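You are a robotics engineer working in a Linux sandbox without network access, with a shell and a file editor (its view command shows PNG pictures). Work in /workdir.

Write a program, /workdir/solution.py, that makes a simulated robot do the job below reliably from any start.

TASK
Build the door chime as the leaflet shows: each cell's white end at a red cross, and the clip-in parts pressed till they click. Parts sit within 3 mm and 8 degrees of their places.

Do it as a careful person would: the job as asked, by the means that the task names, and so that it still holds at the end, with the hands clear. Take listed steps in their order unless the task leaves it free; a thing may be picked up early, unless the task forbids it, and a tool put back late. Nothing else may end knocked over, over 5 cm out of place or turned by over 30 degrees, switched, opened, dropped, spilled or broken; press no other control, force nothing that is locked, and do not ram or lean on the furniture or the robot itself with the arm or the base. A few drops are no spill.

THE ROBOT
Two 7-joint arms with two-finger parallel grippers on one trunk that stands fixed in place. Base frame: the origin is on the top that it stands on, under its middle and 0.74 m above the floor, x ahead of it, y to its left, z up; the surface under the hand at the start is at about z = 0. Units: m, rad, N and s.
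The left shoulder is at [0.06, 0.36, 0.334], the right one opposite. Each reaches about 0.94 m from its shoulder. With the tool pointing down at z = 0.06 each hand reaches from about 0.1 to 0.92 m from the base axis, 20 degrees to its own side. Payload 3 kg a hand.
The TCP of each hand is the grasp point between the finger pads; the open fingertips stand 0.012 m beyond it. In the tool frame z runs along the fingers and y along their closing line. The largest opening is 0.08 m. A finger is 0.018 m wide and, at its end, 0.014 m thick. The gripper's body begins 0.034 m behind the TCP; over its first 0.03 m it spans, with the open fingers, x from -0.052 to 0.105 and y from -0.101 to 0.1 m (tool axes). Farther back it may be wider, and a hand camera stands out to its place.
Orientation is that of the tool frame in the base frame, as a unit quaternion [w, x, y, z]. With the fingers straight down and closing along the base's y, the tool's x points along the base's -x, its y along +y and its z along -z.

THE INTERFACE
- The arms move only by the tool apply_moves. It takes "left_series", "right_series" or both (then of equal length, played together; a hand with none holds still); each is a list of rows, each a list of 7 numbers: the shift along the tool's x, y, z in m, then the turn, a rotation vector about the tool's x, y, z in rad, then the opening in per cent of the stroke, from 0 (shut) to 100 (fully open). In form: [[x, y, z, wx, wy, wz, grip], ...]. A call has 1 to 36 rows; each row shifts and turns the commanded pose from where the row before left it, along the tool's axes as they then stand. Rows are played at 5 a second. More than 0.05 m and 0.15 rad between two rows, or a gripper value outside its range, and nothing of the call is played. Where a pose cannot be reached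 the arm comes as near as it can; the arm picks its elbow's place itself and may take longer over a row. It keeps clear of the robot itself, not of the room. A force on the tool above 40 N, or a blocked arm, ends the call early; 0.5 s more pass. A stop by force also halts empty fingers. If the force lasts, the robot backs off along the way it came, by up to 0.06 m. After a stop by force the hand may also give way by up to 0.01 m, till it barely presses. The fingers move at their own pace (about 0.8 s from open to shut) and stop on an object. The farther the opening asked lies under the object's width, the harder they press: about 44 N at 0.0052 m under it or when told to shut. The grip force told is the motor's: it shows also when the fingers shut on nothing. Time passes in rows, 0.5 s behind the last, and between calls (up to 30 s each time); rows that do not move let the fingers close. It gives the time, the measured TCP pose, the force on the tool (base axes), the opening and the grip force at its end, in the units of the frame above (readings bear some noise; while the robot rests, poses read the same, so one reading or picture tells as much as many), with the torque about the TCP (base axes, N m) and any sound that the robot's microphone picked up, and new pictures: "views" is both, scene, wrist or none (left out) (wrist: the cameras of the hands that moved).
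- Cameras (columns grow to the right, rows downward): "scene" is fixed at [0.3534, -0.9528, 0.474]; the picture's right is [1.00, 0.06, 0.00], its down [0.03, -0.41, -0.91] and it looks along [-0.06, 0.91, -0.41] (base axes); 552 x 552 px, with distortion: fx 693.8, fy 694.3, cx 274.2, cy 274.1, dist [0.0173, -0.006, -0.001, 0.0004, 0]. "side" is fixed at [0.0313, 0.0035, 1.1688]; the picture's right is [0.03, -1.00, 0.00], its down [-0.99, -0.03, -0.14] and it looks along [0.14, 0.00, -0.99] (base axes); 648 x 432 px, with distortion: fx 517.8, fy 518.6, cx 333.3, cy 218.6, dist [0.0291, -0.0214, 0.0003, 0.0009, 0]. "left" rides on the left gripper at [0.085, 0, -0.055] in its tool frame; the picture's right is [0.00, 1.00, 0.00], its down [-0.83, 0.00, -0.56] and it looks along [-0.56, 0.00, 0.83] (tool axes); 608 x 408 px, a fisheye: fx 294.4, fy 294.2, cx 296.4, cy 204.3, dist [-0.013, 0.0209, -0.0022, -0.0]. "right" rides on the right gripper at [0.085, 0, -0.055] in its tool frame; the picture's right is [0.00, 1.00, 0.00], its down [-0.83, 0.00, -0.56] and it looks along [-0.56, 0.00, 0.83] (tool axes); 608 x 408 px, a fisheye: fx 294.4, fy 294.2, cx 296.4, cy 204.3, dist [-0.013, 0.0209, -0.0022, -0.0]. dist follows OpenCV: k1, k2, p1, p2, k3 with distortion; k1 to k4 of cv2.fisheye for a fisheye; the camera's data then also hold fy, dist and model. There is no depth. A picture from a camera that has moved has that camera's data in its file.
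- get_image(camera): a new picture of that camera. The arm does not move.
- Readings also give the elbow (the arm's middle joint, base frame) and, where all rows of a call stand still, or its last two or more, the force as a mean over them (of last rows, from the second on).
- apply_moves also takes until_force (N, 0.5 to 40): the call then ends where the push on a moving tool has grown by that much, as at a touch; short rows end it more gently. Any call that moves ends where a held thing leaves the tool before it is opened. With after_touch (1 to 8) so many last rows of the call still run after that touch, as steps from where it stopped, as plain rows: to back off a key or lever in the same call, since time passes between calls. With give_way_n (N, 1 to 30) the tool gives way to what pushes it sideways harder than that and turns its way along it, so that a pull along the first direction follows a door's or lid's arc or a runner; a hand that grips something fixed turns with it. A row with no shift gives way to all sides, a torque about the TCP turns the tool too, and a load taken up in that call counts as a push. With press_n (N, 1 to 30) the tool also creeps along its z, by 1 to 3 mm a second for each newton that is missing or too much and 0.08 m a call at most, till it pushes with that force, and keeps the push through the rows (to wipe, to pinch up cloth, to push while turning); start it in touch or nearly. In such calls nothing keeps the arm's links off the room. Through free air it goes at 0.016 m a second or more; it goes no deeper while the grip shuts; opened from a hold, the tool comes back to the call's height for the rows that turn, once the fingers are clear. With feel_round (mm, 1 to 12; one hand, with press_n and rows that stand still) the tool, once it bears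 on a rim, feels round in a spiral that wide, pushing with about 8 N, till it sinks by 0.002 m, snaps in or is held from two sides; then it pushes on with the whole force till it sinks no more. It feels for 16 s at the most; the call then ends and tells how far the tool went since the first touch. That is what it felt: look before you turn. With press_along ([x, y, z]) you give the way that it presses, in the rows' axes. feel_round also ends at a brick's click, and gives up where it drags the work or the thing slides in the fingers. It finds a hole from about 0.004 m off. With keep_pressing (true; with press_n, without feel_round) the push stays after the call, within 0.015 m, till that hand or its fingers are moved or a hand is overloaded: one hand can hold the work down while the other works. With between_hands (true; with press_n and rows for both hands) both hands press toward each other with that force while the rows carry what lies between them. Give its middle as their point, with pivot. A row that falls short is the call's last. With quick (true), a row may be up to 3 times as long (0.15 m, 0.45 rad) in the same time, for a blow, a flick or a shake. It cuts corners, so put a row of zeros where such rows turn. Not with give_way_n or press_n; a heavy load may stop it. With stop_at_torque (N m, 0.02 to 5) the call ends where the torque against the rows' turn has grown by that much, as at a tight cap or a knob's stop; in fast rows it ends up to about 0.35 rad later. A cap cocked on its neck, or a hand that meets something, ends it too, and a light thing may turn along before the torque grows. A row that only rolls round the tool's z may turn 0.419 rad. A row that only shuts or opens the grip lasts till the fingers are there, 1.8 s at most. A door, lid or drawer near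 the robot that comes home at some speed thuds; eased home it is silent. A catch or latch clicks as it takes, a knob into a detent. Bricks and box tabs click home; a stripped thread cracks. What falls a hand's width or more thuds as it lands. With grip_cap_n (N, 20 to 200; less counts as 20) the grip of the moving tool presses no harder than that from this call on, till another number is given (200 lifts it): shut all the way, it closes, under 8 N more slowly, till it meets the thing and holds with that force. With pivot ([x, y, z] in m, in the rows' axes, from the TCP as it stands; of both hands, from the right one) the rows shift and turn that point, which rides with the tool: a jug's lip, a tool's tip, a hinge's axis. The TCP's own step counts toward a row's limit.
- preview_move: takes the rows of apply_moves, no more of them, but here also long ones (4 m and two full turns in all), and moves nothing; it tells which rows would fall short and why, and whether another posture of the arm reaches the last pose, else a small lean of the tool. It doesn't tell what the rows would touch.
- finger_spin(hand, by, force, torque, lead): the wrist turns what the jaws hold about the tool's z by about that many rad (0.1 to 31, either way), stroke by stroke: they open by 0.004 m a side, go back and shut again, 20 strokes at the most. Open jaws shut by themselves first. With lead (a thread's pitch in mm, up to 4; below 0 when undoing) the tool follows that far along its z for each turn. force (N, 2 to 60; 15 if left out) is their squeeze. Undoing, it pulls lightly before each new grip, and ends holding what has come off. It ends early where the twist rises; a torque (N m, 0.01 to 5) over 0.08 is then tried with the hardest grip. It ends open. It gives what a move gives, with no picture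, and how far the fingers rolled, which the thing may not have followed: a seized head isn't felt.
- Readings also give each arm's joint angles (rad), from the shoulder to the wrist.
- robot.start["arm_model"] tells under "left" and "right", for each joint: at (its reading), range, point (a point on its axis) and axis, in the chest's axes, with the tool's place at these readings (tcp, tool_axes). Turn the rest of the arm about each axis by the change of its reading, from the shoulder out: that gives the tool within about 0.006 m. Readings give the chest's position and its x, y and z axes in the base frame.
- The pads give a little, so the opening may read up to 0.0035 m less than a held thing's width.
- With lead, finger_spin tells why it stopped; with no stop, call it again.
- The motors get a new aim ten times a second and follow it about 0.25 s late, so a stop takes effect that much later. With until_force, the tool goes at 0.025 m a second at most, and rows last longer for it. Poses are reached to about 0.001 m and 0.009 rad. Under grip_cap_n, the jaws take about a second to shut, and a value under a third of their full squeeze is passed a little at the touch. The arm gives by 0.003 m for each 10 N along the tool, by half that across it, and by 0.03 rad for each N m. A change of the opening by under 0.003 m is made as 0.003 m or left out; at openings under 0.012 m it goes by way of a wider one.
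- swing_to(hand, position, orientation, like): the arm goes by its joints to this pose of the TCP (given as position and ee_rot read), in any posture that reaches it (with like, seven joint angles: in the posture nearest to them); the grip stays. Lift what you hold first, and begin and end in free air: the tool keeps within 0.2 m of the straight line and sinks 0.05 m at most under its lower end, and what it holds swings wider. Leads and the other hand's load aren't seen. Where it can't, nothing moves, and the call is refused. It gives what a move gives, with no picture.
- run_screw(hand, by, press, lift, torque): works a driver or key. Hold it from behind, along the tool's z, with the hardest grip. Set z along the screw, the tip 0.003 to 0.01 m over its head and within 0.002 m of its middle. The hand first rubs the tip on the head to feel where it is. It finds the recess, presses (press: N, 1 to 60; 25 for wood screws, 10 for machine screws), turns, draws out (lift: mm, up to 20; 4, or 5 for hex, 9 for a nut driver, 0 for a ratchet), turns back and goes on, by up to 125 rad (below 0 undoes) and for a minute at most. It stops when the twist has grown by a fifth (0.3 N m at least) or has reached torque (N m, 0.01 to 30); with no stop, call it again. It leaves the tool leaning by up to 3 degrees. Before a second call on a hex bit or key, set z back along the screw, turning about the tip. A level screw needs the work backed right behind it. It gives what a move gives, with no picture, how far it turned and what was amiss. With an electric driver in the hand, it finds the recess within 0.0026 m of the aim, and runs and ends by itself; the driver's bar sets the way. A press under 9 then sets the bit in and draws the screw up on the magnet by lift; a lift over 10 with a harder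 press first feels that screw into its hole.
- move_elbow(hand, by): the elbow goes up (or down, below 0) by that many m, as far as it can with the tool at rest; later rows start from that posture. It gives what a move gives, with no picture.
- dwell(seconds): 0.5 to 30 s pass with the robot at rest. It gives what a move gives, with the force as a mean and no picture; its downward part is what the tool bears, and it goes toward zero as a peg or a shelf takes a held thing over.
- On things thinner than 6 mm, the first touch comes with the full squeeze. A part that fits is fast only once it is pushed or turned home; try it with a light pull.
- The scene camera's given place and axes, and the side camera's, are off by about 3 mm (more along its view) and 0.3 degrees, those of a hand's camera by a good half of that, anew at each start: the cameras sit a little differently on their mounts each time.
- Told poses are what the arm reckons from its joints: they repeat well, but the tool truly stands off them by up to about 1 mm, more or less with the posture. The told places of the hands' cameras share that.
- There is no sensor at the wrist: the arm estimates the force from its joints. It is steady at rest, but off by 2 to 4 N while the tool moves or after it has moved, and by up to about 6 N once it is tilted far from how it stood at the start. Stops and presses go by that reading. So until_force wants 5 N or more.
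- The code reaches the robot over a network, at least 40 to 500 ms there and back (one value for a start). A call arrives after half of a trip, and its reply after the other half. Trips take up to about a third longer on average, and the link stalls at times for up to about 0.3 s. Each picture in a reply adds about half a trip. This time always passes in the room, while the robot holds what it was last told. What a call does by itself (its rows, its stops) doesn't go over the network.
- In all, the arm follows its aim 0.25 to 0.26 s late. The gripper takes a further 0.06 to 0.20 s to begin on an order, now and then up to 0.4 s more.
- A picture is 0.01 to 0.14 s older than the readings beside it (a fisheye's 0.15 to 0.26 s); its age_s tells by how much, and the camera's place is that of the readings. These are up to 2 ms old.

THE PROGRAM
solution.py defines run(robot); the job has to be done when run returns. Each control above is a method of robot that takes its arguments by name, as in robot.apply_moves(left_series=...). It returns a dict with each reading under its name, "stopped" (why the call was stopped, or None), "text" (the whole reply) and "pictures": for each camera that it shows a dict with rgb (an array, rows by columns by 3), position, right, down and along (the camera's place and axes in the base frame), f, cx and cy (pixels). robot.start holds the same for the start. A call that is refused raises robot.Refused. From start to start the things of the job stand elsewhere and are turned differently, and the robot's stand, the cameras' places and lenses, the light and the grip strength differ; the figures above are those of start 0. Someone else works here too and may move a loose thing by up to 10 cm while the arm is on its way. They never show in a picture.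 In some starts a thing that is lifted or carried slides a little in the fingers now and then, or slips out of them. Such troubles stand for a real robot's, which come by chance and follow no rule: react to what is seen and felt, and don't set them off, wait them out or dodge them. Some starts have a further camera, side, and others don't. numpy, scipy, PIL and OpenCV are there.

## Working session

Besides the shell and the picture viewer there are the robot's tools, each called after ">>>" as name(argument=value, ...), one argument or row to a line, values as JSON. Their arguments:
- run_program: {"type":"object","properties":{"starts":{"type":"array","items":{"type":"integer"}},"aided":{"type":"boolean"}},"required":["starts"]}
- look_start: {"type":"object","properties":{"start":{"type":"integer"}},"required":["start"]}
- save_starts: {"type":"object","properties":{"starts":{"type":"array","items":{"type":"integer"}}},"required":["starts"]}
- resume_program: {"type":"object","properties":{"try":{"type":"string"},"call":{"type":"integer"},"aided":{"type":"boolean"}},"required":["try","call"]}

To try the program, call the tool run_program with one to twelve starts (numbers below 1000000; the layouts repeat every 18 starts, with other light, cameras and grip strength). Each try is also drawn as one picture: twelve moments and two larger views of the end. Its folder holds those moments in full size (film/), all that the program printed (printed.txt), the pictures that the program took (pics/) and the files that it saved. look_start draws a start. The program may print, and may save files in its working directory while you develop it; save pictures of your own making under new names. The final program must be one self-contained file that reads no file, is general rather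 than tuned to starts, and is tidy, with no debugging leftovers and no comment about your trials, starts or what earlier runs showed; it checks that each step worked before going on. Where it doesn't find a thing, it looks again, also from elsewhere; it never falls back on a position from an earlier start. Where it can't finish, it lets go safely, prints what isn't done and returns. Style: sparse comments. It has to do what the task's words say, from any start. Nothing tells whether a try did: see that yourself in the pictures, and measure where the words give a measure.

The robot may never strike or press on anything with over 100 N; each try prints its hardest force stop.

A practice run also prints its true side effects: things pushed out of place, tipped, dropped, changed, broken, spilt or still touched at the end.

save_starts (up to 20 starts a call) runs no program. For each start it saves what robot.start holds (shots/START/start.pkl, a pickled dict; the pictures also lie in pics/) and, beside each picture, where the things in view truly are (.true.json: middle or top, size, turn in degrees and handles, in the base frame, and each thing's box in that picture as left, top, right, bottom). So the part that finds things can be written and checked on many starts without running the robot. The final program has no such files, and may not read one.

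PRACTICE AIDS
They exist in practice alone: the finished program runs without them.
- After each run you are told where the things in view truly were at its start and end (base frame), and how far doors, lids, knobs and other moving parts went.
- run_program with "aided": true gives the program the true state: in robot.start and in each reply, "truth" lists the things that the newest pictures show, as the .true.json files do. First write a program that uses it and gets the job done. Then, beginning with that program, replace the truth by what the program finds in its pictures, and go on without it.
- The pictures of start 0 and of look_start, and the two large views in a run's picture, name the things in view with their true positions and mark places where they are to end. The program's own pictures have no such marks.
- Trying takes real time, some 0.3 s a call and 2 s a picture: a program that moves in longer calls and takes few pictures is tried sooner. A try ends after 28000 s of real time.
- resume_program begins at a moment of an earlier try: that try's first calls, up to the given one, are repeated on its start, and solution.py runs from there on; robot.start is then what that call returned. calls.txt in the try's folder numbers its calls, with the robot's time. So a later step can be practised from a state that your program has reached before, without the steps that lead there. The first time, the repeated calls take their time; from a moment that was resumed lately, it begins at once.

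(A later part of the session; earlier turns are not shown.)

```bash
cd /workdir; export OMP_NUM_THREADS=1; python - <<'EOF'
from ed import sub
sub('g_grips.py','''def table_grips(kind, up, new_up):
    if up @ new_up < 0.5:
        return turning_grips(kind, tuple(up), tuple(new_up))
    return (grip for skew in SKEWS for grip in shifting_grips(kind, tuple(up), skew))
''','''def unseating_grips(kind, up):
    """Grips for which there is room beside a part that stands in its seat, whichever way up."""
    over = frame(kind.centre, rot(np.arccos(up[2]) * EX)) @ frame(-kind.centre)
    return [Grip(kind, shifted(over @ grip.pose, lift * up), over[:3, :3] @ grip.across, grip.width + 6 * MM)
            for lift in (4 * MM, 0) for grip in seat_grips(kind) if kind.clips and abs(up[2]) > 0.5]


def table_grips(kind, up, new_up):
    if up @ new_up < 0.5:
        return turning_grips(kind, tuple(up), tuple(new_up))
    shifting = (shifting_grips(kind, tuple(up), skew) for skew in SKEWS)
    return itertools.chain(next(shifting), unseating_grips(kind, up), itertools.chain.from_iterable(shifting))
''')
EOF
./build.sh exp/log.py; for n in 143 144 146 148 150 152 154; do python rp.py runs/028_start132 $n | grep -A3 "^True\|^bar mount" | grep -v "^clutter\|^spots" | sed 's/seatings.*\]//' | head -5; done
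./lb.sh 028_start132 1270 1300;  ./lb.sh 028_start135 590 610; ./lb.sh 027_start117 925 975;  ./lb.sh 025_start111 1085 1100; ./lb.sh 025_start104 835 845
```

```text
2483 solution.py
bar mount [340.  66.  16.] [-0. -0. -1.] 91.84890857810035
--
True None  4 4 13.997776701
False None  4 4 4.128804726999995
bar mount [341.  67.  18.] [-0. -0. -1.] 90.74529797363137
--
True None  4 4 10.978633967
False None  4 4 4.038704103000001
bar mount [341.  67.  18.] [-0. -0. -1.] 89.5212712490591
--
True None  4 4 11.161304924
False None  4 4 3.8926482920000005
bar mount [340.  67.  18.] [-0. -0. -1.] 89.64291984402932
--
True None  4 4 10.890741157999997
False None  4 4 3.9350232780000027
bar mount [341.  68.  18.] [-0. -0. -1.] 90.3094214085557
--
True ('left', array([[ 1.  ,  0.01, -0.  ,  0.34],
       [ 0.01, -1.  ,  0.01,  0.07],
       [-0.  , -0.01, -1.  ,  0.03]]), array([ 310., -220.,   23.]), False)  29 14 0.6668034869999993
bar mount [341.  67.  19.] [-0. -0. -1.] 89.57953562409547
--
True None  4 4 14.734333784999997
False None  4 4 3.8873279049999994
bar mount [342.  66.  19.] [-0. -0. -1.] 90.9775990120542
--
True ('left', array([[ 1.  ,  0.02,  0.08,  0.34],
       [ 0.03, -0.99, -0.11,  0.07],
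       [ 0.08,  0.11, -0.99,  0.03]]), array([ 310., -220.,   23.]), False)  29 14 0.5893596589999994
1284.1 inspect bar mount <bar mount (0 1 0) 0.982 0.252 0.0361 False> [v130]l
1287.2 inspect bar mount <bar mount (0 1 0) 0.64 0.255 0.000821 False> [v131]l
1292.1 inspect bar mount <bar mount (0 1 0) 0.718 0.263 0.021 False> [v132]l
1292.1 move bar mount left (263.0 -232.9 9.0 mm) (0 1 0) -> (318.5 420.0 8.0 mm) (-1 -0 -0) False False 
1296.4 locate [-0.5 -1.1 0.0 mm | 0.0 0.0 0.4 deg] 0.873 [v133]l
1300.0 at part [-0.1 0.4 0.0 mm | 0.1 0.1 -0.1 deg] 
 591.7 at part [0.5 -0.4 -0.3 mm | -0.0 -0.3 -0.0 deg] 
 593.2 width -0.0001 
 593.2 hold [0.9 0.1 -0.0 mm | 0.0 0.0 0.1 deg] 0.858 [v068]l
 595.9    stop r4 the held thing left the tool[0.8, 0.6, 0.2] z 76.1 w 0.0 
 595.9 PRINT the left arm stopped: stopped in row 4 (left hand): the held thing left the tool 
 602.1 inspect long resonator <long resonator (-0 -0 -1) 0.901 0.28 0.0526 False> [v070]l
 602.1 move long resonator left (467.8 466.2 17.0 mm) (-0 -0 -1) -> (410.0 497.0 42.0 mm) (-1 -0 -0) False False 
 604.8 locate [0.5 -1.1 0.0 mm | -0.0 -0.0 0.2 deg] 0.902 [v071]l
 608.0 at part [-0.6 0.0 -0.6 mm | -0.1 0.1 -0.1 deg] 
 609.4 width -0.0001 
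 934.9 inspect bar mount <bar mount (0 0 1) 0.982 0.267 0.0359 False> [v108]l
 938.0 inspect bar mount <bar mount (0 0 1) 0.972 0.235 0.125 False> [v109]l
 938.0 move bar mount left (470.3 499.6 11.5 mm) (0 0 1) -> (293.0 24.6 7.0 mm) (0 0 1) True False 
 942.2 locate [-0.1 -0.9 -0.0 mm | 0.0 -0.0 1.0 deg] 1 [v110]l
 945.4 at part [-0.0 0.3 1.0 mm | -0.1 0.1 -0.5 deg] 
 946.9 width -0.0012 
 946.9 hold [-1.5 0.0 0.0 mm | -0.0 -0.0 0.0 deg] 0.969 [v111]l
 950.4    stop r5 the held thing left the tool[0.9, -0.3, 0.6] z 72.3 w 0.0 
 950.4 PRINT the left arm stopped: stopped in row 5 (left hand): the held thing left the tool 
 960.6 inspect bar mount <bar mount (0 1 0) 0.981 0.117 0.0115 False> [v113]l
 963.6 inspect bar mount <bar mount (0 1 0) 0.815 0.201 0.0143 False> [v114]l
 971.3 inspect bar mount <bar mount (0 1 0) 0.892 0.24 0.0416 False> [v115]l
 971.3     . toward  cpu 74.6 True 
 971.3 move bar mount left (452.9 471.3 9.0 mm) (0 1 0) -> (330.0 200.0 0.0 mm) (0 0 1) False False 
1091.5 inspect bar mount <bar mount (-0 -0 -1) 0.9 0.155 0.0269 False> [v116]r
1094.7 inspect bar mount <bar mount (1 0 0) 0.865 0.183 0.159 False> [v117]r
1094.7 move bar mount right (466.2 -454.6 8.0 mm) (1 0 0) -> (470.0 -471.5 8.0 mm) (1 0 0) False False 
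1098.1 locate [1.0 -0.3 -0.0 mm | 0.0 0.0 0.0 deg] 0.818 [v118]r
 836.5    stop r13 the held thing left the tool[-0.8, -1.2, -0.2] z 76.7 w 0.0 
 836.5 PRINT the left arm stopped: stopped in row 13 (left hand): the held thing left the tool 
 842.5 inspect bar mount <bar mount (0 1 0) 0.976 0.271 0.0841 False> [v108]l
 842.5 move bar mount left (374.1 416.8 9.0 mm) (0 1 0) -> (444.2 550.0 9.0 mm) (0 1 0) False False 
 844.3 locate [0.2 -0.6 -0.0 mm | 0.0 0.0 0.2 deg] 0.906 [v109]l
```

```bash
cd /workdir; export OMP_NUM_THREADS=1; cat > /tmp/t.py <<'EOF'
from rp import *
for n in (143,144,146,152):
    b=rebuild('runs/028_start132',n); kind,place=b.steps_left()[0]; part=[p for p in b.loose if p.kind is kind][0]
    print(n,'seat',place[:3,3]*1e3,'part',(apply(inverse(b.plate),part.centre)*1e3).round(1), (inverse(b.plate)@part.pose)[:3,:3].round(2).tolist())
    room=b.room(b.arms[0],part,True)
    for g in unseating_grips(kind,up_axis(part.pose))[::2]:
        tool=part.pose@g.pose; h=hand_boxes(g.opening).carried(tool[None]); gaps=h.gaps(room.detail)
        j=np.argmin([h.gaps(room.detail[[k]]).min() for k in range(len(room.detail.centres))])
        print('  ',(apply(inverse(b.plate),tool[:3,3])*1e3).round(1),'gap %.1f'%(gaps.min()*1e3),gaps.argmin(),(apply(inverse(b.plate),room.detail.centres[j])*1e3).round(1),(room.detail.halves[j]*1e3).round(1))
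EOF
python /tmp/t.py; SZ=70 python tcrop.py "bar mount" 028s132:130,131,132,133 027s117:113,114,115 025s104:108,109 025s111:116,117 028s132:143,144,146 027s117:108,109,110 025s103:100
```

```text
143 seat [-46.9  50.    0. ] part [-46.1  49.5   9.2] [[-1.0, -0.04, 0.05], [-0.03, 1.0, 0.09], [-0.06, 0.09, -0.99]]
   [-46.8  48.2  22.6] gap -2.7 9 [-27.   0.  20.] [ 2.2 42.   2.2]
   [-46.7  45.2  22.3] gap -3.8 9 [-27.   0.  20.] [ 2.2 42.   2.2]
   [-46.9  51.2  22.9] gap 0.3 9 [-27.   0.  20.] [ 2.2 42.   2.2]
   [-46.6  48.6  18.6] gap -2.8 6 [-79.   0.  20.] [ 2.2 42.   2.2]
   [-46.4  45.6  18.4] gap -4.4 9 [-27.   0.  20.] [ 2.2 42.   2.2]
   [-46.7  51.5  18.9] gap -2.8 6 [-79.   0.  20.] [ 2.2 42.   2.2]
144 seat [-46.9  50.    0. ] part [-46.6  50.1  10.8] [[-1.0, -0.01, -0.01], [-0.01, 1.0, 0.06], [0.01, 0.06, -1.0]]
   [-46.4  49.3  24.3] gap -1.9 9 [-27.   0.  20.] [ 2.2 42.   2.2]
   [-46.4  46.3  24.1] gap -2.9 9 [-27.   0.  20.] [ 2.2 42.   2.2]
   [-46.4  52.3  24.5] gap 1.1 9 [-27.   0.  20.] [ 2.2 42.   2.2]
   [-46.5  49.6  20.3] gap -1.9 9 [-27.   0.  20.] [ 2.2 42.   2.2]
   [-46.4  46.6  20.1] gap -4.8 9 [-27.   0.  20.] [ 2.2 42.   2.2]
   [-46.5  52.6  20.5] gap 0.3 10 [-27.   0.  20.] [ 2.2 42.   2.2]
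146 seat [-46.9  50.    0. ] part [-47.   50.   11.1] [[-1.0, 0.01, -0.01], [0.01, 1.0, -0.01], [0.01, -0.01, -1.0]]
   [-46.8  50.2  24.6] gap -1.6 9 [-27.   0.  20.] [ 2.2 42.   2.2]
   [-46.9  47.2  24.7] gap -2.8 8 [-27.   0.  20.] [ 2.2 42.   2.2]
   [-46.8  53.2  24.6] gap 1.4 9 [-27.   0.  20.] [ 2.2 42.   2.2]
   [-46.9  50.1  20.6] gap -1.6 9 [-27.   0.  20.] [ 2.2 42.   2.2]
   [-46.9  47.1  20.7] gap -4.6 9 [-27.   0.  20.] [ 2.2 42.   2.2]
   [-46.9  53.1  20.6] gap 1.2 10 [-27.   0.  20.] [ 2.2 42.   2.2]
152 seat [-46.9  50.    0. ] part [-46.8  50.1  11.6] [[-1.0, 0.01, 0.01], [0.01, 1.0, -0.0], [-0.01, -0.0, -1.0]]
   [-46.9  50.2  25.1] gap -1.0 8 [-27.   0.  20.] [ 2.2 42.   2.2]
   [-46.9  47.2  25.1] gap -3.5 8 [-27.   0.  20.] [ 2.2 42.   2.2]
   [-46.8  53.2  25.1] gap 1.5 9 [-27.   0.  20.] [ 2.2 42.   2.2]
   [-46.8  50.2  21.1] gap -1.5 9 [-27.   0.  20.] [ 2.2 42.   2.2]
   [-46.9  47.2  21.1] gap -4.5 9 [-27.   0.  20.] [ 2.2 42.   2.2]
   [-46.8  53.2  21.1] gap 1.5 9 [-27.   0.  20.] [ 2.2 42.   2.2]
```

View /workdir/v/a.png

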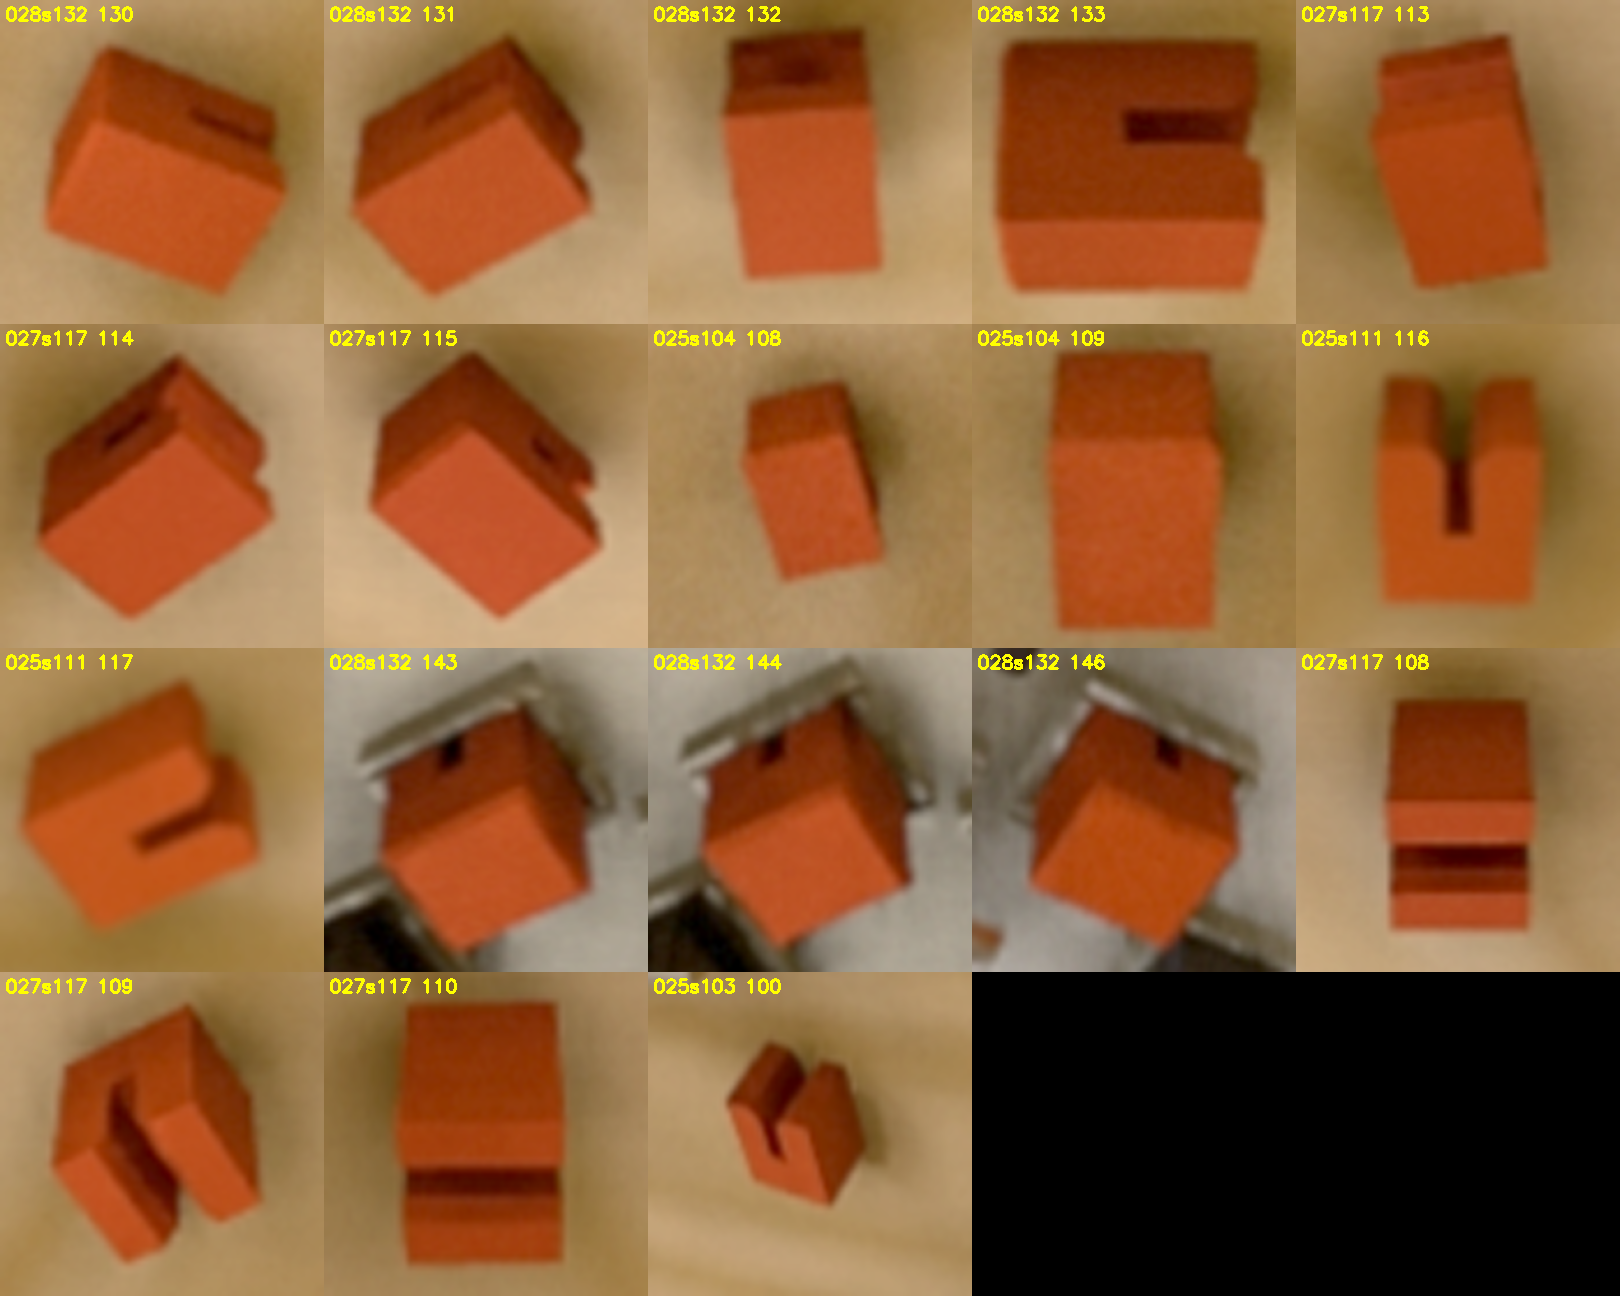

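```bash
cd /workdir; export OMP_NUM_THREADS=1; python - <<'EOF'
from ed import sub
s=open('src/c_wfind.py').read()
a=s.index('def screws_agree'); b=s.index('class Sighting')
s=s[:a]+'''def share_marked(view, kind, points, beside):
    """The share of the points that do not look like the plain face beside them."""
    colours, *plain = (view.sample(view.project(points + side * beside)) for side in (0, 1, -1))
    if kind is TERMINAL:
        share = np.mean(colours[:, 1] < 1.25 * colours[:, 0])
        return share if share < 0.85 else np.nan
    tones, first, second = (np.log(np.maximum(values, 0) + 6) for values in (colours, *plain))
    unlike = np.minimum(np.linalg.norm(tones - first, axis=1), np.linalg.norm(tones - second, axis=1))
    DBG.append((np.median(unlike), np.median(np.linalg.norm(first - second, axis=1))))
    return np.mean(unlike > 0.25)


def marks_agree(views, kind, pose, others):
    """Above 0 if the views show the part's marks as the pose has them, below 0 if they show it upended."""
    height, marks = MARKS.get(kind, (0, []))
    votes = int(not marks)
    for view, (start, end, beside), side in itertools.product(views, np.array(marks) * MM, (1, -1)):
        turned = pose if side > 0 else pose @ frame(height * MM * EZ, rot(np.pi * EX))
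        points, normal = apply(turned, np.linspace(start, end, 35)), turned[:3, :3] @ unit(np.cross(end - start, beside))
        sights = points - view.pose[:3, 3]
        distances = np.linalg.norm(sights, axis=1)
        seen = (-unit(sights) @ normal > np.maximum(1.6 * distances, 0.25)) & view.covers(view.project(points))
        seen &= view.render(unit(sights), others)[0] > distances
        if seen.mean() > 0.6:
            share = share_marked(view, kind, points[seen], turned[:3, :3] @ beside)
            if kind is not TERMINAL: DBG[-1] = (side, abs(normal @ pose[:3, 2]) > .5, -(unit(sights) @ normal).mean(), distances.mean(), share) + DBG[-1]
            votes += side * (int(share > 0.35) - int(share < 0.1))
    return votes
DBG = []


'''+s[b:]
s=s.replace('self.screws = screws_agree(','self.marks = marks_agree(').replace('self.screws','self.marks').replace('best.screws','best.marks')
open('src/c_wfind.py','w').write(s)
sub('j_work.py','screws_agree','marks_agree')
sub('b_models.py','''PLATE = plate_shape()
''','''PLATE = plate_shape()
# Only the screws, the slot and the sound hole tell top from underside: each block's height, and lines on its faces
# as start, end and the step to the plain face beside them.
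SOUND_HOLES = (34, [((0, y, 22), (0, y, 27), (1.4 * y, 0, 0)) for y in (10, -10)])
MARKS = {TERMINAL: (20, [((0, -17, 20), (0, 17, 20), (-5, 0, 0))]), SHORT_RESONATOR: SOUND_HOLES, LONG_RESONATOR: SOUND_HOLES,
         MOUNT: (23, [((-5, 0, 23), (5, 0, 23), (0, 6.4, 0))] + [((x, 0, 14), (x, 0, 20), (0, -0.65 * x, 0)) for x in (8, -8)])}
''')
EOF
./build.sh exp/log.py
cat > tm.py <<'EOF'
from dev import *
import re
S.note=lambda *a:None
rows=[]
for d in sorted(glob.glob('runs/02[2-8]_start*')):
    if not os.path.exists(d+'/log.txt'): continue
    L=open(d+'/log.txt').read().split('\n'); cur=None; last=None
    for i,l in enumerate(L):
        m=re.search(r'\[v(\d+)\]',l)
        if m: last=int(m.group(1))
        m=re.search(r' move (.*?) (left|right) \((.*?) mm',l)
        if m: cur=m.group(1); at=np.array(m.group(3).split(),float)*1e-3
        if ' locate ' in l and cur and KINDS[cur] in MARKS and os.path.exists(f'{d}/v{last:03d}.pkl'):
            v=loadv(f'{d}/v{last:03d}.pkl'); k=KINDS[cur]; cur=None
            ids=[i for i,(n,p) in enumerate(v.d['loose']) if n==k.name and np.linalg.norm(apply(p,k.centre)-at)<.002]
            if not ids: continue
            others=scene_of(v,ids[0]); pose=v.d['loose'][ids[0]][1]
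            pose,q=fit([v],k.shape,pose,others,ON_TABLE,(8,4,2))
            if q<.5: continue
            S.DBG.clear(); votes=marks_agree([v],k,pose,others)
            rows.append((d[5:],last,k.name,tuple(up_axis(pose).astype(int).tolist()),q,votes,list(S.DBG)))
pickle.dump(rows,open('/tmp/tm.pkl','wb'))
print(collections.Counter((r[2],r[3],int(np.sign(r[5]))) for r in rows))
for r in rows:
    if r[5]<0: print(r[:6],np.array(r[6],float).round(2).tolist())
EOF
time python tm.py
```

```text
2501 solution.py
Counter({('bar mount', (1, 0, 0), 1): 456, ('bar mount', (0, 0, 1), 1): 259, ('short resonator', (0, 1, 0), 1): 114, ('long resonator', (0, 1, 0), 1): 90, ('terminal block', (1, 0, 0), 1): 88, ('long resonator', (0, 0, 1), 0): 72, ('short resonator', (0, 0, 1), 0): 68, ('terminal block', (0, 0, 1), 1): 60, ('long resonator', (1, 0, 0), 0): 40, ('long resonator', (-1, 0, 0), 0): 26, ('terminal block', (1, 0, 0), 0): 23, ('short resonator', (1, 0, 0), 0): 13, ('long resonator', (0, 1, 0), 0): 13, ('short resonator', (0, 1, 0), 0): 11, ('terminal block', (1, 0, 0), -1): 11, ('terminal block', (0, 0, 1), -1): 7, ('short resonator', (-1, 0, 0), 0): 5, ('bar mount', (1, 0, 0), 0): 3, ('bar mount', (0, 1, 0), 1): 2, ('bar mount', (0, 0, -1), 1): 2, ('long resonator', (0, 0, -1), 0): 2, ('short resonator', (0, 0, 1), 1): 1, ('bar mount', (0, 1, 0), 0): 1, ('bar mount', (-1, 0, 0), 1): 1, ('bar mount', (0, 1, 0), -1): 1, ('bar mount', (-1, 0, 0), -1): 1, ('bar mount', (0, 0, 1), -1): 1})
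('022_start68', 32, 'terminal block', (1, 0, 0), 0.9910266483901798, -1) []
('022_start68', 34, 'terminal block', (0, 0, 1), 0.9777528869512085, -1) []
('023_start74', 33, 'terminal block', (1, 0, 0), 1.0, -1) []
('023_start74', 35, 'terminal block', (1, 0, 0), 1.0, -1) []
('023_start74', 37, 'terminal block', (0, 0, 1), 0.8099274297207409, -1) []
('025_start103', 31, 'terminal block', (1, 0, 0), 0.8928571428571429, -1) []
('025_start103', 33, 'terminal block', (1, 0, 0), 0.78125, -1) []
('025_start103', 35, 'terminal block', (0, 0, 1), 0.8955255536545227, -1) []
('025_start104', 29, 'terminal block', (1, 0, 0), 1.0, -1) []
('025_start104', 31, 'terminal block', (0, 0, 1), 0.9142401750201485, -1) []
('027_start119', 31, 'terminal block', (1, 0, 0), 0.873171591112426, -1) []
('027_start119', 33, 'terminal block', (1, 0, 0), 0.9795918367346939, -1) []
('027_start119', 35, 'terminal block', (0, 0, 1), 0.8928571428571429, -1) []
('027_start121', 48, 'terminal block', (1, 0, 0), 0.9634146341463414, -1) []
('027_start121', 50, 'terminal block', (1, 0, 0), 0.9330828686275331, -1) []
('027_start121', 52, 'terminal block', (0, 0, 1), 1.0, -1) []
('027_start122', 29, 'terminal block', (1, 0, 0), 0.9823116411932344, -1) []
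('027_start122', 31, 'terminal block', (0, 0, 1), 0.9166666666666666, -1) []
('028_start132', 133, 'bar mount', (0, 1, 0), 0.8732394366197183, -1) [[1.0, 0.0, 0.87, 0.12, 0.17, 0.15, 0.4], [-1.0, 0.0, 0.87, 0.12, 1.0, 1.02, 0.41]]
('028_start132', 135, 'bar mount', (-1, 0, 0), 0.8589938478886461, -3) [[1.0, 1.0, 0.86, 0.12, 0.09, 0.07, 0.1], [1.0, 0.0, 0.44, 0.12, 0.0, 0.02, 0.02], [-1.0, 0.0, 0.4, 0.13, 1.0, 0.97, 0.05]]
('028_start132', 137, 'bar mount', (0, 0, 1), 1.0, -1) [[1.0, 1.0, 0.78, 0.14, 0.06, 0.07, 0.07]]
real	1m10.290s
user	1m7.176s
sys	0m1.137s
```

```bash
cd /workdir; export OMP_NUM_THREADS=1; python - <<'EOF'
import pickle,numpy as np
rows=pickle.load(open('/tmp/tm.pkl','rb'))
np.set_printoptions(precision=2,suppress=True,linewidth=200)
for name in ('resonator','mount'):
  for top in (0,1):
    for side in (1,-1):
        a=np.array([d for r in rows if name in r[2] and r[0]!='028_start132' for d in r[6] if d[0]==side and d[1]==top],float)
        if len(a): print(name,'top' if top else 'side','own' if side>0 else 'upended',len(a),'share',np.percentile(a[:,4],(0,1,5,50,95,99,100)),'unlike',np.percentile(a[:,5],(0,1,5,50,95,99,100)))
for r in [r for r in rows if 'reson' in r[2] and r[3]==(0,1,0) and r[5]==0][:10]: print(r[:6],np.array(r[6],float).round(2).tolist())
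EOF
cat > ti.py <<'EOF'
# replays the inspections of upright resonators and of mounts that do not lie as at the start
from dev import *
import re
S.note=lambda *a:None
for d in sorted(glob.glob('runs/02[2-8]_start*')):
    if not os.path.exists(d+'/log.txt'): continue
    L=open(d+'/log.txt').read().split('\n'); last=None
    for i,l in enumerate(L):
        m=re.search(r'\[v(\d+)\]',l)
        if m: last=int(m.group(1))
        m=re.search(r' inspect (.*?) <(.*?) \((.*?)\) .* (True|False)>',l)
        if not m or KINDS[m.group(2)] not in MARKS or 'terminal' in l or not os.path.exists(f'{d}/v{last:03d}.pkl'): continue
        up=tuple(int(x) for x in m.group(3).split()); k=KINDS[m.group(2)]
        if ('reson' in l and up==(0,1,0)) or ('mount' in l and up in ((1,0,0),(0,0,1))) or m.group(4)=='True' or d[5:] in('025_start106','023_start74'): continue
        v=loadv(f'{d}/v{last:03d}.pkl'); 
        ids=[i for i,(n,p) in enumerate(v.d['loose']) if KINDS[n].paint==k.paint]
        if not ids: continue
        i=min(ids,key=lambda i:np.linalg.norm(v.project(v.d['loose'][i][1][:3,3][None])[0]-v.centre))
        pose=v.d['loose'][i][1]; others=scene_of(v,i)
        s=identify([v],k,apply(pose,k.centre),others)
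        if s:
            S.DBG.clear(); marks_agree([v],k,s.pose,others)
            print(d[5:],last,k.name,up,'->',up_axis(s.pose).astype(int),'q%.2f m%.2f lead %.2f marks %d'%(s.quality,s.match,s.lead,s.marks),np.array(S.DBG,float)[:,[0,1,2,4,5]].round(2).tolist() if S.DBG else '')
EOF
python ti.py
```

```text
resonator side own 224 share [1. 1. 1. 1. 1. 1. 1.] unlike [1.35 1.65 1.9  2.38 2.97 3.18 3.25]
resonator side upended 224 share [0.   0.   0.   0.   0.71 1.   1.  ] unlike [0.01 0.02 0.02 0.08 0.29 0.35 0.4 ]
mount side own 452 share [1. 1. 1. 1. 1. 1. 1.] unlike [0.7  0.85 1.33 2.94 4.12 4.37 4.69]
mount side upended 452 share [0.   0.   0.   0.   0.37 0.49 0.66] unlike [0.01 0.02 0.03 0.07 0.18 0.25 0.3 ]
mount top own 611 share [0.74 1.   1.   1.   1.   1.   1.  ] unlike [0.36 0.39 0.51 1.74 3.01 3.14 3.24]
mount top upended 22 share [0.   0.   0.   0.06 0.26 0.28 0.29] unlike [0.05 0.05 0.05 0.09 0.18 0.18 0.18]
('022_start54', 66, 'short resonator', (0, 1, 0), 0.631578947368421, 0) [[1.0, 0.0, 0.45, 0.13, 1.0, 2.47, 0.66], [-1.0, 0.0, 0.5, 0.11, 0.43, 0.24, 0.6]]
('022_start56', 70, 'short resonator', (0, 1, 0), 0.933389685791914, 0) [[1.0, 0.0, 0.99, 0.15, 1.0, 2.93, 0.32], [-1.0, 0.0, 0.98, 0.16, 0.46, 0.24, 0.61]]
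('022_start62', 56, 'long resonator', (0, 1, 0), 0.8148148148148148, 0) [[1.0, 0.0, 0.76, 0.13, 1.0, 2.26, 0.48], [-1.0, 0.0, 0.76, 0.13, 0.66, 0.27, 0.59]]
('022_start66', 66, 'short resonator', (0, 1, 0), 0.8614457831325302, 0) [[1.0, 0.0, 0.38, 0.12, 1.0, 2.06, 0.5], [-1.0, 0.0, 0.38, 0.12, 0.71, 0.29, 0.71]]
('022_start68', 59, 'long resonator', (0, 1, 0), 0.9552238805970149, 0) [[1.0, 0.0, 0.99, 0.15, 1.0, 2.44, 1.04], [-1.0, 0.0, 0.99, 0.15, 0.51, 0.26, 0.92]]
('022_start70', 75, 'short resonator', (0, 1, 0), 0.8345864661654135, 0) [[1.0, 0.0, 0.74, 0.14, 1.0, 2.19, 0.78], [-1.0, 0.0, 0.79, 0.13, 0.89, 0.35, 0.88]]
('023_start70', 103, 'short resonator', (0, 1, 0), 0.8498526833491192, 0) [[1.0, 0.0, 0.74, 0.14, 1.0, 2.31, 0.47], [-1.0, 0.0, 0.79, 0.13, 0.71, 0.29, 0.66]]
('023_start82', 57, 'long resonator', (0, 1, 0), 0.8358063726717356, 0) [[1.0, 0.0, 0.38, 0.11, 1.0, 2.8, 0.44], [-1.0, 0.0, 0.38, 0.11, 0.86, 0.29, 0.72]]
('023_start87', 82, 'short resonator', (0, 1, 0), 0.8658536585365854, 0) [[1.0, 0.0, 0.39, 0.12, 1.0, 1.98, 0.39], [-1.0, 0.0, 0.39, 0.12, 0.94, 0.3, 0.69]]
('025_start102', 110, 'long resonator', (0, 1, 0), 0.8105816506285825, 0) [[1.0, 0.0, 0.99, 0.15, 1.0, 2.54, 0.63], [-1.0, 0.0, 0.99, 0.15, 0.54, 0.25, 0.67]]
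022_start70 68 long resonator (0, 0, 1) -> [ 0  0 -1] q0.96 m0.33 lead 0.00 marks 0 
022_start70 69 long resonator (0, 0, 1) -> [0 0 1] q0.89 m0.41 lead 0.00 marks 0 
022_start70 70 long resonator (0, 0, 1) -> [ 0  0 -1] q0.96 m0.36 lead 0.00 marks 0 
023_start73 104 short resonator (1, 0, 0) -> [1 0 0] q0.88 m0.17 lead 0.46 marks 2 [[1.0, 0.0, 0.3, 1.0, 1.94], [-1.0, 0.0, 0.32, 0.0, 0.07]]
023_start73 107 short resonator (1, 0, 0) -> [1 0 0] q0.86 m0.22 lead 0.00 marks 0 
023_start76 74 long resonator (0, 0, 1) -> [0 0 1] q0.99 m0.27 lead 0.00 marks 0 
023_start76 75 long resonator (0, 0, 1) -> [0 0 1] q0.91 m0.30 lead 0.44 marks 2 [[-1.0, 0.0, 0.5, 0.0, 0.09], [1.0, 0.0, 0.54, 1.0, 1.69]]
023_start81 77 long resonator (1, 0, 0) -> [1 0 0] q0.93 m0.15 lead 0.00 marks 0 
023_start81 78 long resonator (1, 0, 0) -> [1 0 0] q1.00 m0.13 lead 0.00 marks 0 
023_start81 82 long resonator (1, 0, 0) -> [1 0 0] q1.00 m0.15 lead 0.00 marks 0 
023_start81 83 long resonator (1, 0, 0) -> [1 0 0] q1.00 m0.12 lead 0.00 marks 0 
023_start81 87 long resonator (1, 0, 0) -> [1 0 0] q1.00 m0.15 lead 0.00 marks 0 
023_start81 88 long resonator (1, 0, 0) -> [1 0 0] q1.00 m0.13 lead 0.00 marks 0 
023_start81 92 long resonator (1, 0, 0) -> [1 0 0] q1.00 m0.15 lead 0.00 marks 0 
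023_start81 93 long resonator (1, 0, 0) -> [1 0 0] q1.00 m0.14 lead 0.00 marks 0 
023_start81 97 long resonator (1, 0, 0) -> [1 0 0] q0.99 m0.17 lead 0.00 marks 0 
023_start81 98 long resonator (1, 0, 0) -> [1 0 0] q1.00 m0.14 lead 0.00 marks 0 
025_start102 130 long resonator (0, 0, -1) -> [0 0 1] q0.75 m0.38 lead 0.00 marks 0 
025_start102 131 long resonator (0, 0, -1) -> [0 0 1] q0.97 m0.23 lead 0.42 marks 2 [[-1.0, 0.0, 0.43, 0.0, 0.14], [1.0, 0.0, 0.46, 1.0, 1.26]]
025_start102 132 long resonator (0, 0, 1) -> [0 0 1] q0.75 m0.31 lead 0.00 marks 0 
025_start103 99 short resonator (0, 0, -1) -> [0 0 1] q1.00 m0.33 lead 0.00 marks 0 
025_start103 100 short resonator (0, 0, 1) -> [0 0 1] q0.89 m0.31 lead 0.45 marks 2 [[1.0, 0.0, 0.46, 1.0, 1.8], [-1.0, 0.0, 0.43, 0.0, 0.05]]
025_start103 101 short resonator (0, 0, 1) -> [0 0 1] q0.91 m0.25 lead 0.47 marks 2 [[1.0, 0.0, 0.46, 1.0, 1.73], [-1.0, 0.0, 0.42, 0.0, 0.06]]
025_start104 108 bar mount (0, 1, 0) -> [0 1 0] q0.98 m0.26 lead 0.00 marks 0 [[-1.0, 1.0, 0.5, 0.29, 0.2]]
025_start111 116 bar mount (0, 0, -1) -> [0 0 1] q0.80 m0.15 lead 0.02 marks 1 [[1.0, 1.0, 0.8, 0.46, 0.09], [1.0, 0.0, 0.55, 1.0, 1.75], [-1.0, 0.0, 0.52, 1.0, 0.61]]
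027_start116 98 bar mount (0, 0, -1) -> [ 0  0 -1] q0.89 m0.19 lead 0.00 marks 0 [[-1.0, 1.0, 0.8, 0.17, 0.1]]
027_start117 85 short resonator (0, 0, 1) -> [0 0 1] q0.96 m0.22 lead 0.42 marks 1 [[-1.0, 0.0, 0.45, 0.17, 0.17], [1.0, 0.0, 0.48, 1.0, 1.36]]
027_start117 86 short resonator (0, 0, 1) -> [0 0 1] q0.99 m0.21 lead 0.43 marks 2 [[-1.0, 0.0, 0.4, 0.0, 0.09], [1.0, 0.0, 0.43, 1.0, 1.34]]
027_start117 113 bar mount (0, 1, 0) -> [ 0  0 -1] q0.85 m0.12 lead 0.08 marks 1 [[-1.0, 1.0, 0.8, 0.03, 0.04]]
027_start117 114 bar mount (0, 1, 0) -> [0 1 0] q0.98 m0.27 lead 0.24 marks 2 [[1.0, 1.0, 0.33, 0.83, 0.34], [1.0, 0.0, 0.38, 0.77, 0.93], [-1.0, 0.0, 0.37, 0.2, 0.19]]
027_start117 115 bar mount (0, 1, 0) -> [0 1 0] q1.00 m0.32 lead 0.32 marks 1 [[-1.0, 1.0, 0.35, 0.74, 0.28], [1.0, 0.0, 0.34, 0.69, 0.33], [-1.0, 0.0, 0.35, 0.0, 0.16]]
027_start120 63 long resonator (0, 0, -1) -> [ 0  0 -1] q0.93 m0.22 lead 0.00 marks 0 
027_start120 64 long resonator (0, 0, 1) -> [0 0 1] q0.99 m0.28 lead 0.41 marks 2 [[1.0, 0.0, 0.43, 1.0, 1.85], [-1.0, 0.0, 0.39, 0.0, 0.09]]
027_start120 65 long resonator (0, 0, 1) -> [0 0 1] q1.00 m0.27 lead 0.45 marks 2 [[1.0, 0.0, 0.47, 1.0, 1.87], [-1.0, 0.0, 0.44, 0.0, 0.09]]
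028_start132 65 long resonator (0, 0, 1) -> [0 0 1] q0.74 m0.16 lead 0.00 marks 0 
028_start132 66 long resonator (0, 0, 1) -> [0 0 1] q0.94 m0.16 lead 0.39 marks 2 [[-1.0, 0.0, 0.47, 0.03, 0.11], [1.0, 0.0, 0.51, 1.0, 1.15]]
028_start132 117 bar mount (0, 0, -1) -> [ 0  0 -1] q0.76 m0.33 lead 0.20 marks 1 [[-1.0, 1.0, 0.98, 0.0, 0.03]]
028_start132 130 bar mount (0, 1, 0) -> [0 1 0] q0.98 m0.24 lead 0.13 marks 2 [[1.0, 0.0, 0.46, 1.0, 0.65], [-1.0, 0.0, 0.47, 0.0, 0.16]]
028_start132 131 bar mount (0, 1, 0) -> [0 1 0] q1.00 m0.29 lead 0.22 marks 2 [[1.0, 0.0, 0.42, 0.77, 0.33], [-1.0, 0.0, 0.41, 0.03, 0.16]]
028_start132 132 bar mount (0, 1, 0) -> [0 1 0] q1.00 m0.28 lead 0.02 marks 1 [[1.0, 1.0, 0.49, 0.66, 0.29]]
028_start135 70 long resonator (0, 0, -1) -> [ 0  0 -1] q0.90 m0.28 lead 0.00 marks 0 
```

```bash
cd /workdir; export OMP_NUM_THREADS=1; python - <<'EOF'
from ed import sub
s=open('src/c_wfind.py').read()
a=s.index('def share_marked'); b=s.index('class Sighting')
s=s[:a]+'''def mark_shown(view, kind, points, beside, head_on):
    """1 if the view has a mark along the points, -1 if the face is plain there, 0 if that is in doubt."""
    colours = np.array([view.sample(view.project(points + side * beside)) for side in (0, 1, -1)])
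    if kind is TERMINAL:
        not_green = np.mean(colours[0, :, 1] < 1.25 * colours[0, :, 0])
        return int(0.35 < not_green < 0.85) - int(not_green < 0.1)
    logs = np.log(np.maximum(colours, 0) + 6)
    unlike = np.median(np.linalg.norm(logs[1:] - logs[0], axis=2).min(0))
    return int(unlike > 0.4) - int(unlike < 0.18 and head_on)


def marks_agree(views, kind, pose, others):
    """Above 0 if the views show the part's marks as the pose has them, below 0 if they show it upended."""
    height, marks = MARKS.get(kind, (0, []))
    votes = int(not marks)
    for view, (start, end, beside), side in itertools.product(views, np.array(marks) * MM, (1, -1)):
        turned = pose if side > 0 else pose @ frame(height * MM * EZ, rot(np.pi * EX))
        points, beside = apply(turned, np.linspace(start, end, 35)), turned[:3, :3] @ beside
        sights = points - view.pose[:3, 3]
        distances, facing = np.linalg.norm(sights, axis=1), unit(sights) @ unit(np.cross(beside, points[-1] - points[0]))
        seen = (facing > np.maximum(1.6 * distances, 0.25)) & view.covers(view.project(points))
        seen &= view.render(unit(sights), others)[0] > distances
        if seen.mean() > 0.6:
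            votes += side * mark_shown(view, kind, points[seen], beside, facing.min() > 0.6)
    return votes


def side_on(kind, pose):
    """Where no mark of a part lies level: the frame across whose x axis a camera has to look to see one."""
    normals = [pose[:3, :3] @ unit(np.cross(np.subtract(end, start), beside)) for start, end, beside in MARKS.get(kind, (0, []))[1]]
    if normals and max(abs(normal[2]) for normal in normals) < 0.5:
        return levelled_about(apply(pose, kind.centre), unit(np.cross(normals[-1], EZ)))
    return None


'''+s[b:]
open('src/c_wfind.py','w').write(s)
sub('j_work.py','''            on_side = part.kind is TERMINAL and abs(part.pose[2, 0]) > 0.9
            try:
                views.append(self.look(place, CLOSE, views, across=levelled_about(place, part.pose[:3, 1]) if on_side else None))
''','''            try:
                views.append(self.look(place, CLOSE, views, across=side_on(part.kind, part.pose)))
''')
sub('j_work.py','''                part.checked, place = sighting.lead > 0.04 and len(views) > (sighting.sigma is ASKEW), part.centre
''','''                part.checked, place = sighting.lead > 0.04 and len(views) > (sighting.sigma is ASKEW or sighting.lead < 0.12), part.centre
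''')
sub('g_grips.py','''            for lift in (4 * MM, 0) for grip in seat_grips(kind) if kind.clips and abs(up[2]) > 0.5]''','''            for lift in (4 * MM, 7 * MM, 0) for grip in seat_grips(kind) if kind.clips and abs(up[2]) > 0.5]''')
EOF
./build.sh exp/log.py; sed -i 's/S.DBG.clear(); //; s/list(S.DBG)/[]/' tm.py; sed -i 's/S.DBG.clear(); //; s/,np.array(S.DBG.*/)/' ti.py; python tm.py | grep -v terminal.block.,.*\\[\\] & python ti.py | grep -v 023_start81; wait; for n in 143 144 146 148 150 152 154; do python rp.py runs/028_start132 $n | grep  "^True" | cut -c1-30; done
```

```text
2504 solution.py
022_start70 68 long resonator (0, 0, 1) -> [ 0  0 -1] q0.96 m0.33 lead 0.00 marks 0
022_start70 69 long resonator (0, 0, 1) -> [0 0 1] q0.89 m0.41 lead 0.00 marks 0
022_start70 70 long resonator (0, 0, 1) -> [ 0  0 -1] q0.96 m0.36 lead 0.00 marks 0
023_start73 104 short resonator (1, 0, 0) -> [1 0 0] q0.88 m0.17 lead 0.46 marks 1
023_start73 107 short resonator (1, 0, 0) -> [1 0 0] q0.86 m0.22 lead 0.00 marks 0
023_start76 74 long resonator (0, 0, 1) -> [0 0 1] q0.99 m0.27 lead 0.00 marks 0
023_start76 75 long resonator (0, 0, 1) -> [0 0 1] q0.91 m0.30 lead 0.44 marks 1
025_start102 130 long resonator (0, 0, -1) -> [0 0 1] q0.75 m0.38 lead 0.00 marks 0
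025_start102 131 long resonator (0, 0, -1) -> [0 0 1] q0.97 m0.23 lead 0.42 marks 1
025_start102 132 long resonator (0, 0, 1) -> [0 0 1] q0.75 m0.31 lead 0.00 marks 0
025_start103 99 short resonator (0, 0, -1) -> [0 0 1] q1.00 m0.33 lead 0.00 marks 0
025_start103 100 short resonator (0, 0, 1) -> [0 0 1] q0.89 m0.31 lead 0.45 marks 1
025_start103 101 short resonator (0, 0, 1) -> [0 0 1] q0.91 m0.25 lead 0.47 marks 1
025_start104 108 bar mount (0, 1, 0) -> [0 1 0] q0.98 m0.26 lead 0.00 marks 0
025_start111 116 bar mount (0, 0, -1) -> [ 0  0 -1] q0.90 m0.15 lead 0.07 marks 1
027_start116 98 bar mount (0, 0, -1) -> [ 0  0 -1] q0.89 m0.19 lead 0.13 marks 1
027_start117 85 short resonator (0, 0, 1) -> [0 0 1] q0.96 m0.22 lead 0.42 marks 1
027_start117 86 short resonator (0, 0, 1) -> [0 0 1] q0.99 m0.21 lead 0.43 marks 1
027_start117 113 bar mount (0, 1, 0) -> [0 1 0] q0.98 m0.11 lead 0.00 marks 0
027_start117 114 bar mount (0, 1, 0) -> [0 1 0] q0.98 m0.27 lead 0.24 marks 1
027_start117 115 bar mount (0, 1, 0) -> [0 1 0] q1.00 m0.32 lead 0.00 marks 0
027_start120 63 long resonator (0, 0, -1) -> [ 0  0 -1] q0.93 m0.22 lead 0.00 marks 0
027_start120 64 long resonator (0, 0, 1) -> [0 0 1] q0.99 m0.28 lead 0.41 marks 1
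027_start120 65 long resonator (0, 0, 1) -> [0 0 1] q1.00 m0.27 lead 0.45 marks 1
028_start132 65 long resonator (0, 0, 1) -> [0 0 1] q0.74 m0.16 lead 0.00 marks 0
028_start132 66 long resonator (0, 0, 1) -> [0 0 1] q0.94 m0.16 lead 0.39 marks 1
028_start132 117 bar mount (0, 0, -1) -> [ 0  0 -1] q0.76 m0.33 lead 0.20 marks 1
028_start132 130 bar mount (0, 1, 0) -> [0 1 0] q0.98 m0.24 lead 0.13 marks 1
028_start132 131 bar mount (0, 1, 0) -> [0 1 0] q0.96 m0.30 lead 0.00 marks 0
028_start132 132 bar mount (0, 1, 0) -> [0 1 0] q1.00 m0.29 lead 0.00 marks 0
028_start135 70 long resonator (0, 0, -1) -> [ 0  0 -1] q0.90 m0.28 lead 0.00 marks 0
Counter({('bar mount', (1, 0, 0), 1): 459, ('bar mount', (0, 0, 1), 1): 250, ('short resonator', (0, 1, 0), 1): 125, ('long resonator', (0, 1, 0), 1): 103, ('terminal block', (1, 0, 0), 1): 88, ('long resonator', (0, 0, 1), 0): 72, ('short resonator', (0, 0, 1), 0): 68, ('terminal block', (0, 0, 1), 1): 60, ('long resonator', (1, 0, 0), 0): 40, ('long resonator', (-1, 0, 0), 0): 26, ('terminal block', (1, 0, 0), 0): 23, ('short resonator', (1, 0, 0), 0): 13, ('terminal block', (1, 0, 0), -1): 11, ('bar mount', (0, 0, 1), 0): 9, ('terminal block', (0, 0, 1), -1): 7, ('short resonator', (-1, 0, 0), 0): 5, ('bar mount', (0, 1, 0), 0): 2, ('bar mount', (0, 0, -1), 1): 2, ('long resonator', (0, 0, -1), 0): 2, ('short resonator', (0, 0, 1), 1): 1, ('bar mount', (0, 1, 0), 1): 1, ('bar mount', (-1, 0, 0), 1): 1, ('bar mount', (0, 1, 0), -1): 1, ('bar mount', (-1, 0, 0), -1): 1, ('bar mount', (0, 0, 1), -1): 1})
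('028_start132', 133, 'bar mount', (0, 1, 0), 0.8732394366197183, -2) []
('028_start132', 135, 'bar mount', (-1, 0, 0), 0.8589938478886461, -2) []
('028_start132', 137, 'bar mount', (0, 0, 1), 1.0, -1) []
True None seatings [('right', 
True None seatings [('right', 
True None seatings [('right', 
True None seatings [('right', 
True ('left', array([[ 1.  ,  
True ('left', array([[ 1.  , -
True ('left', array([[ 1.  ,  
```

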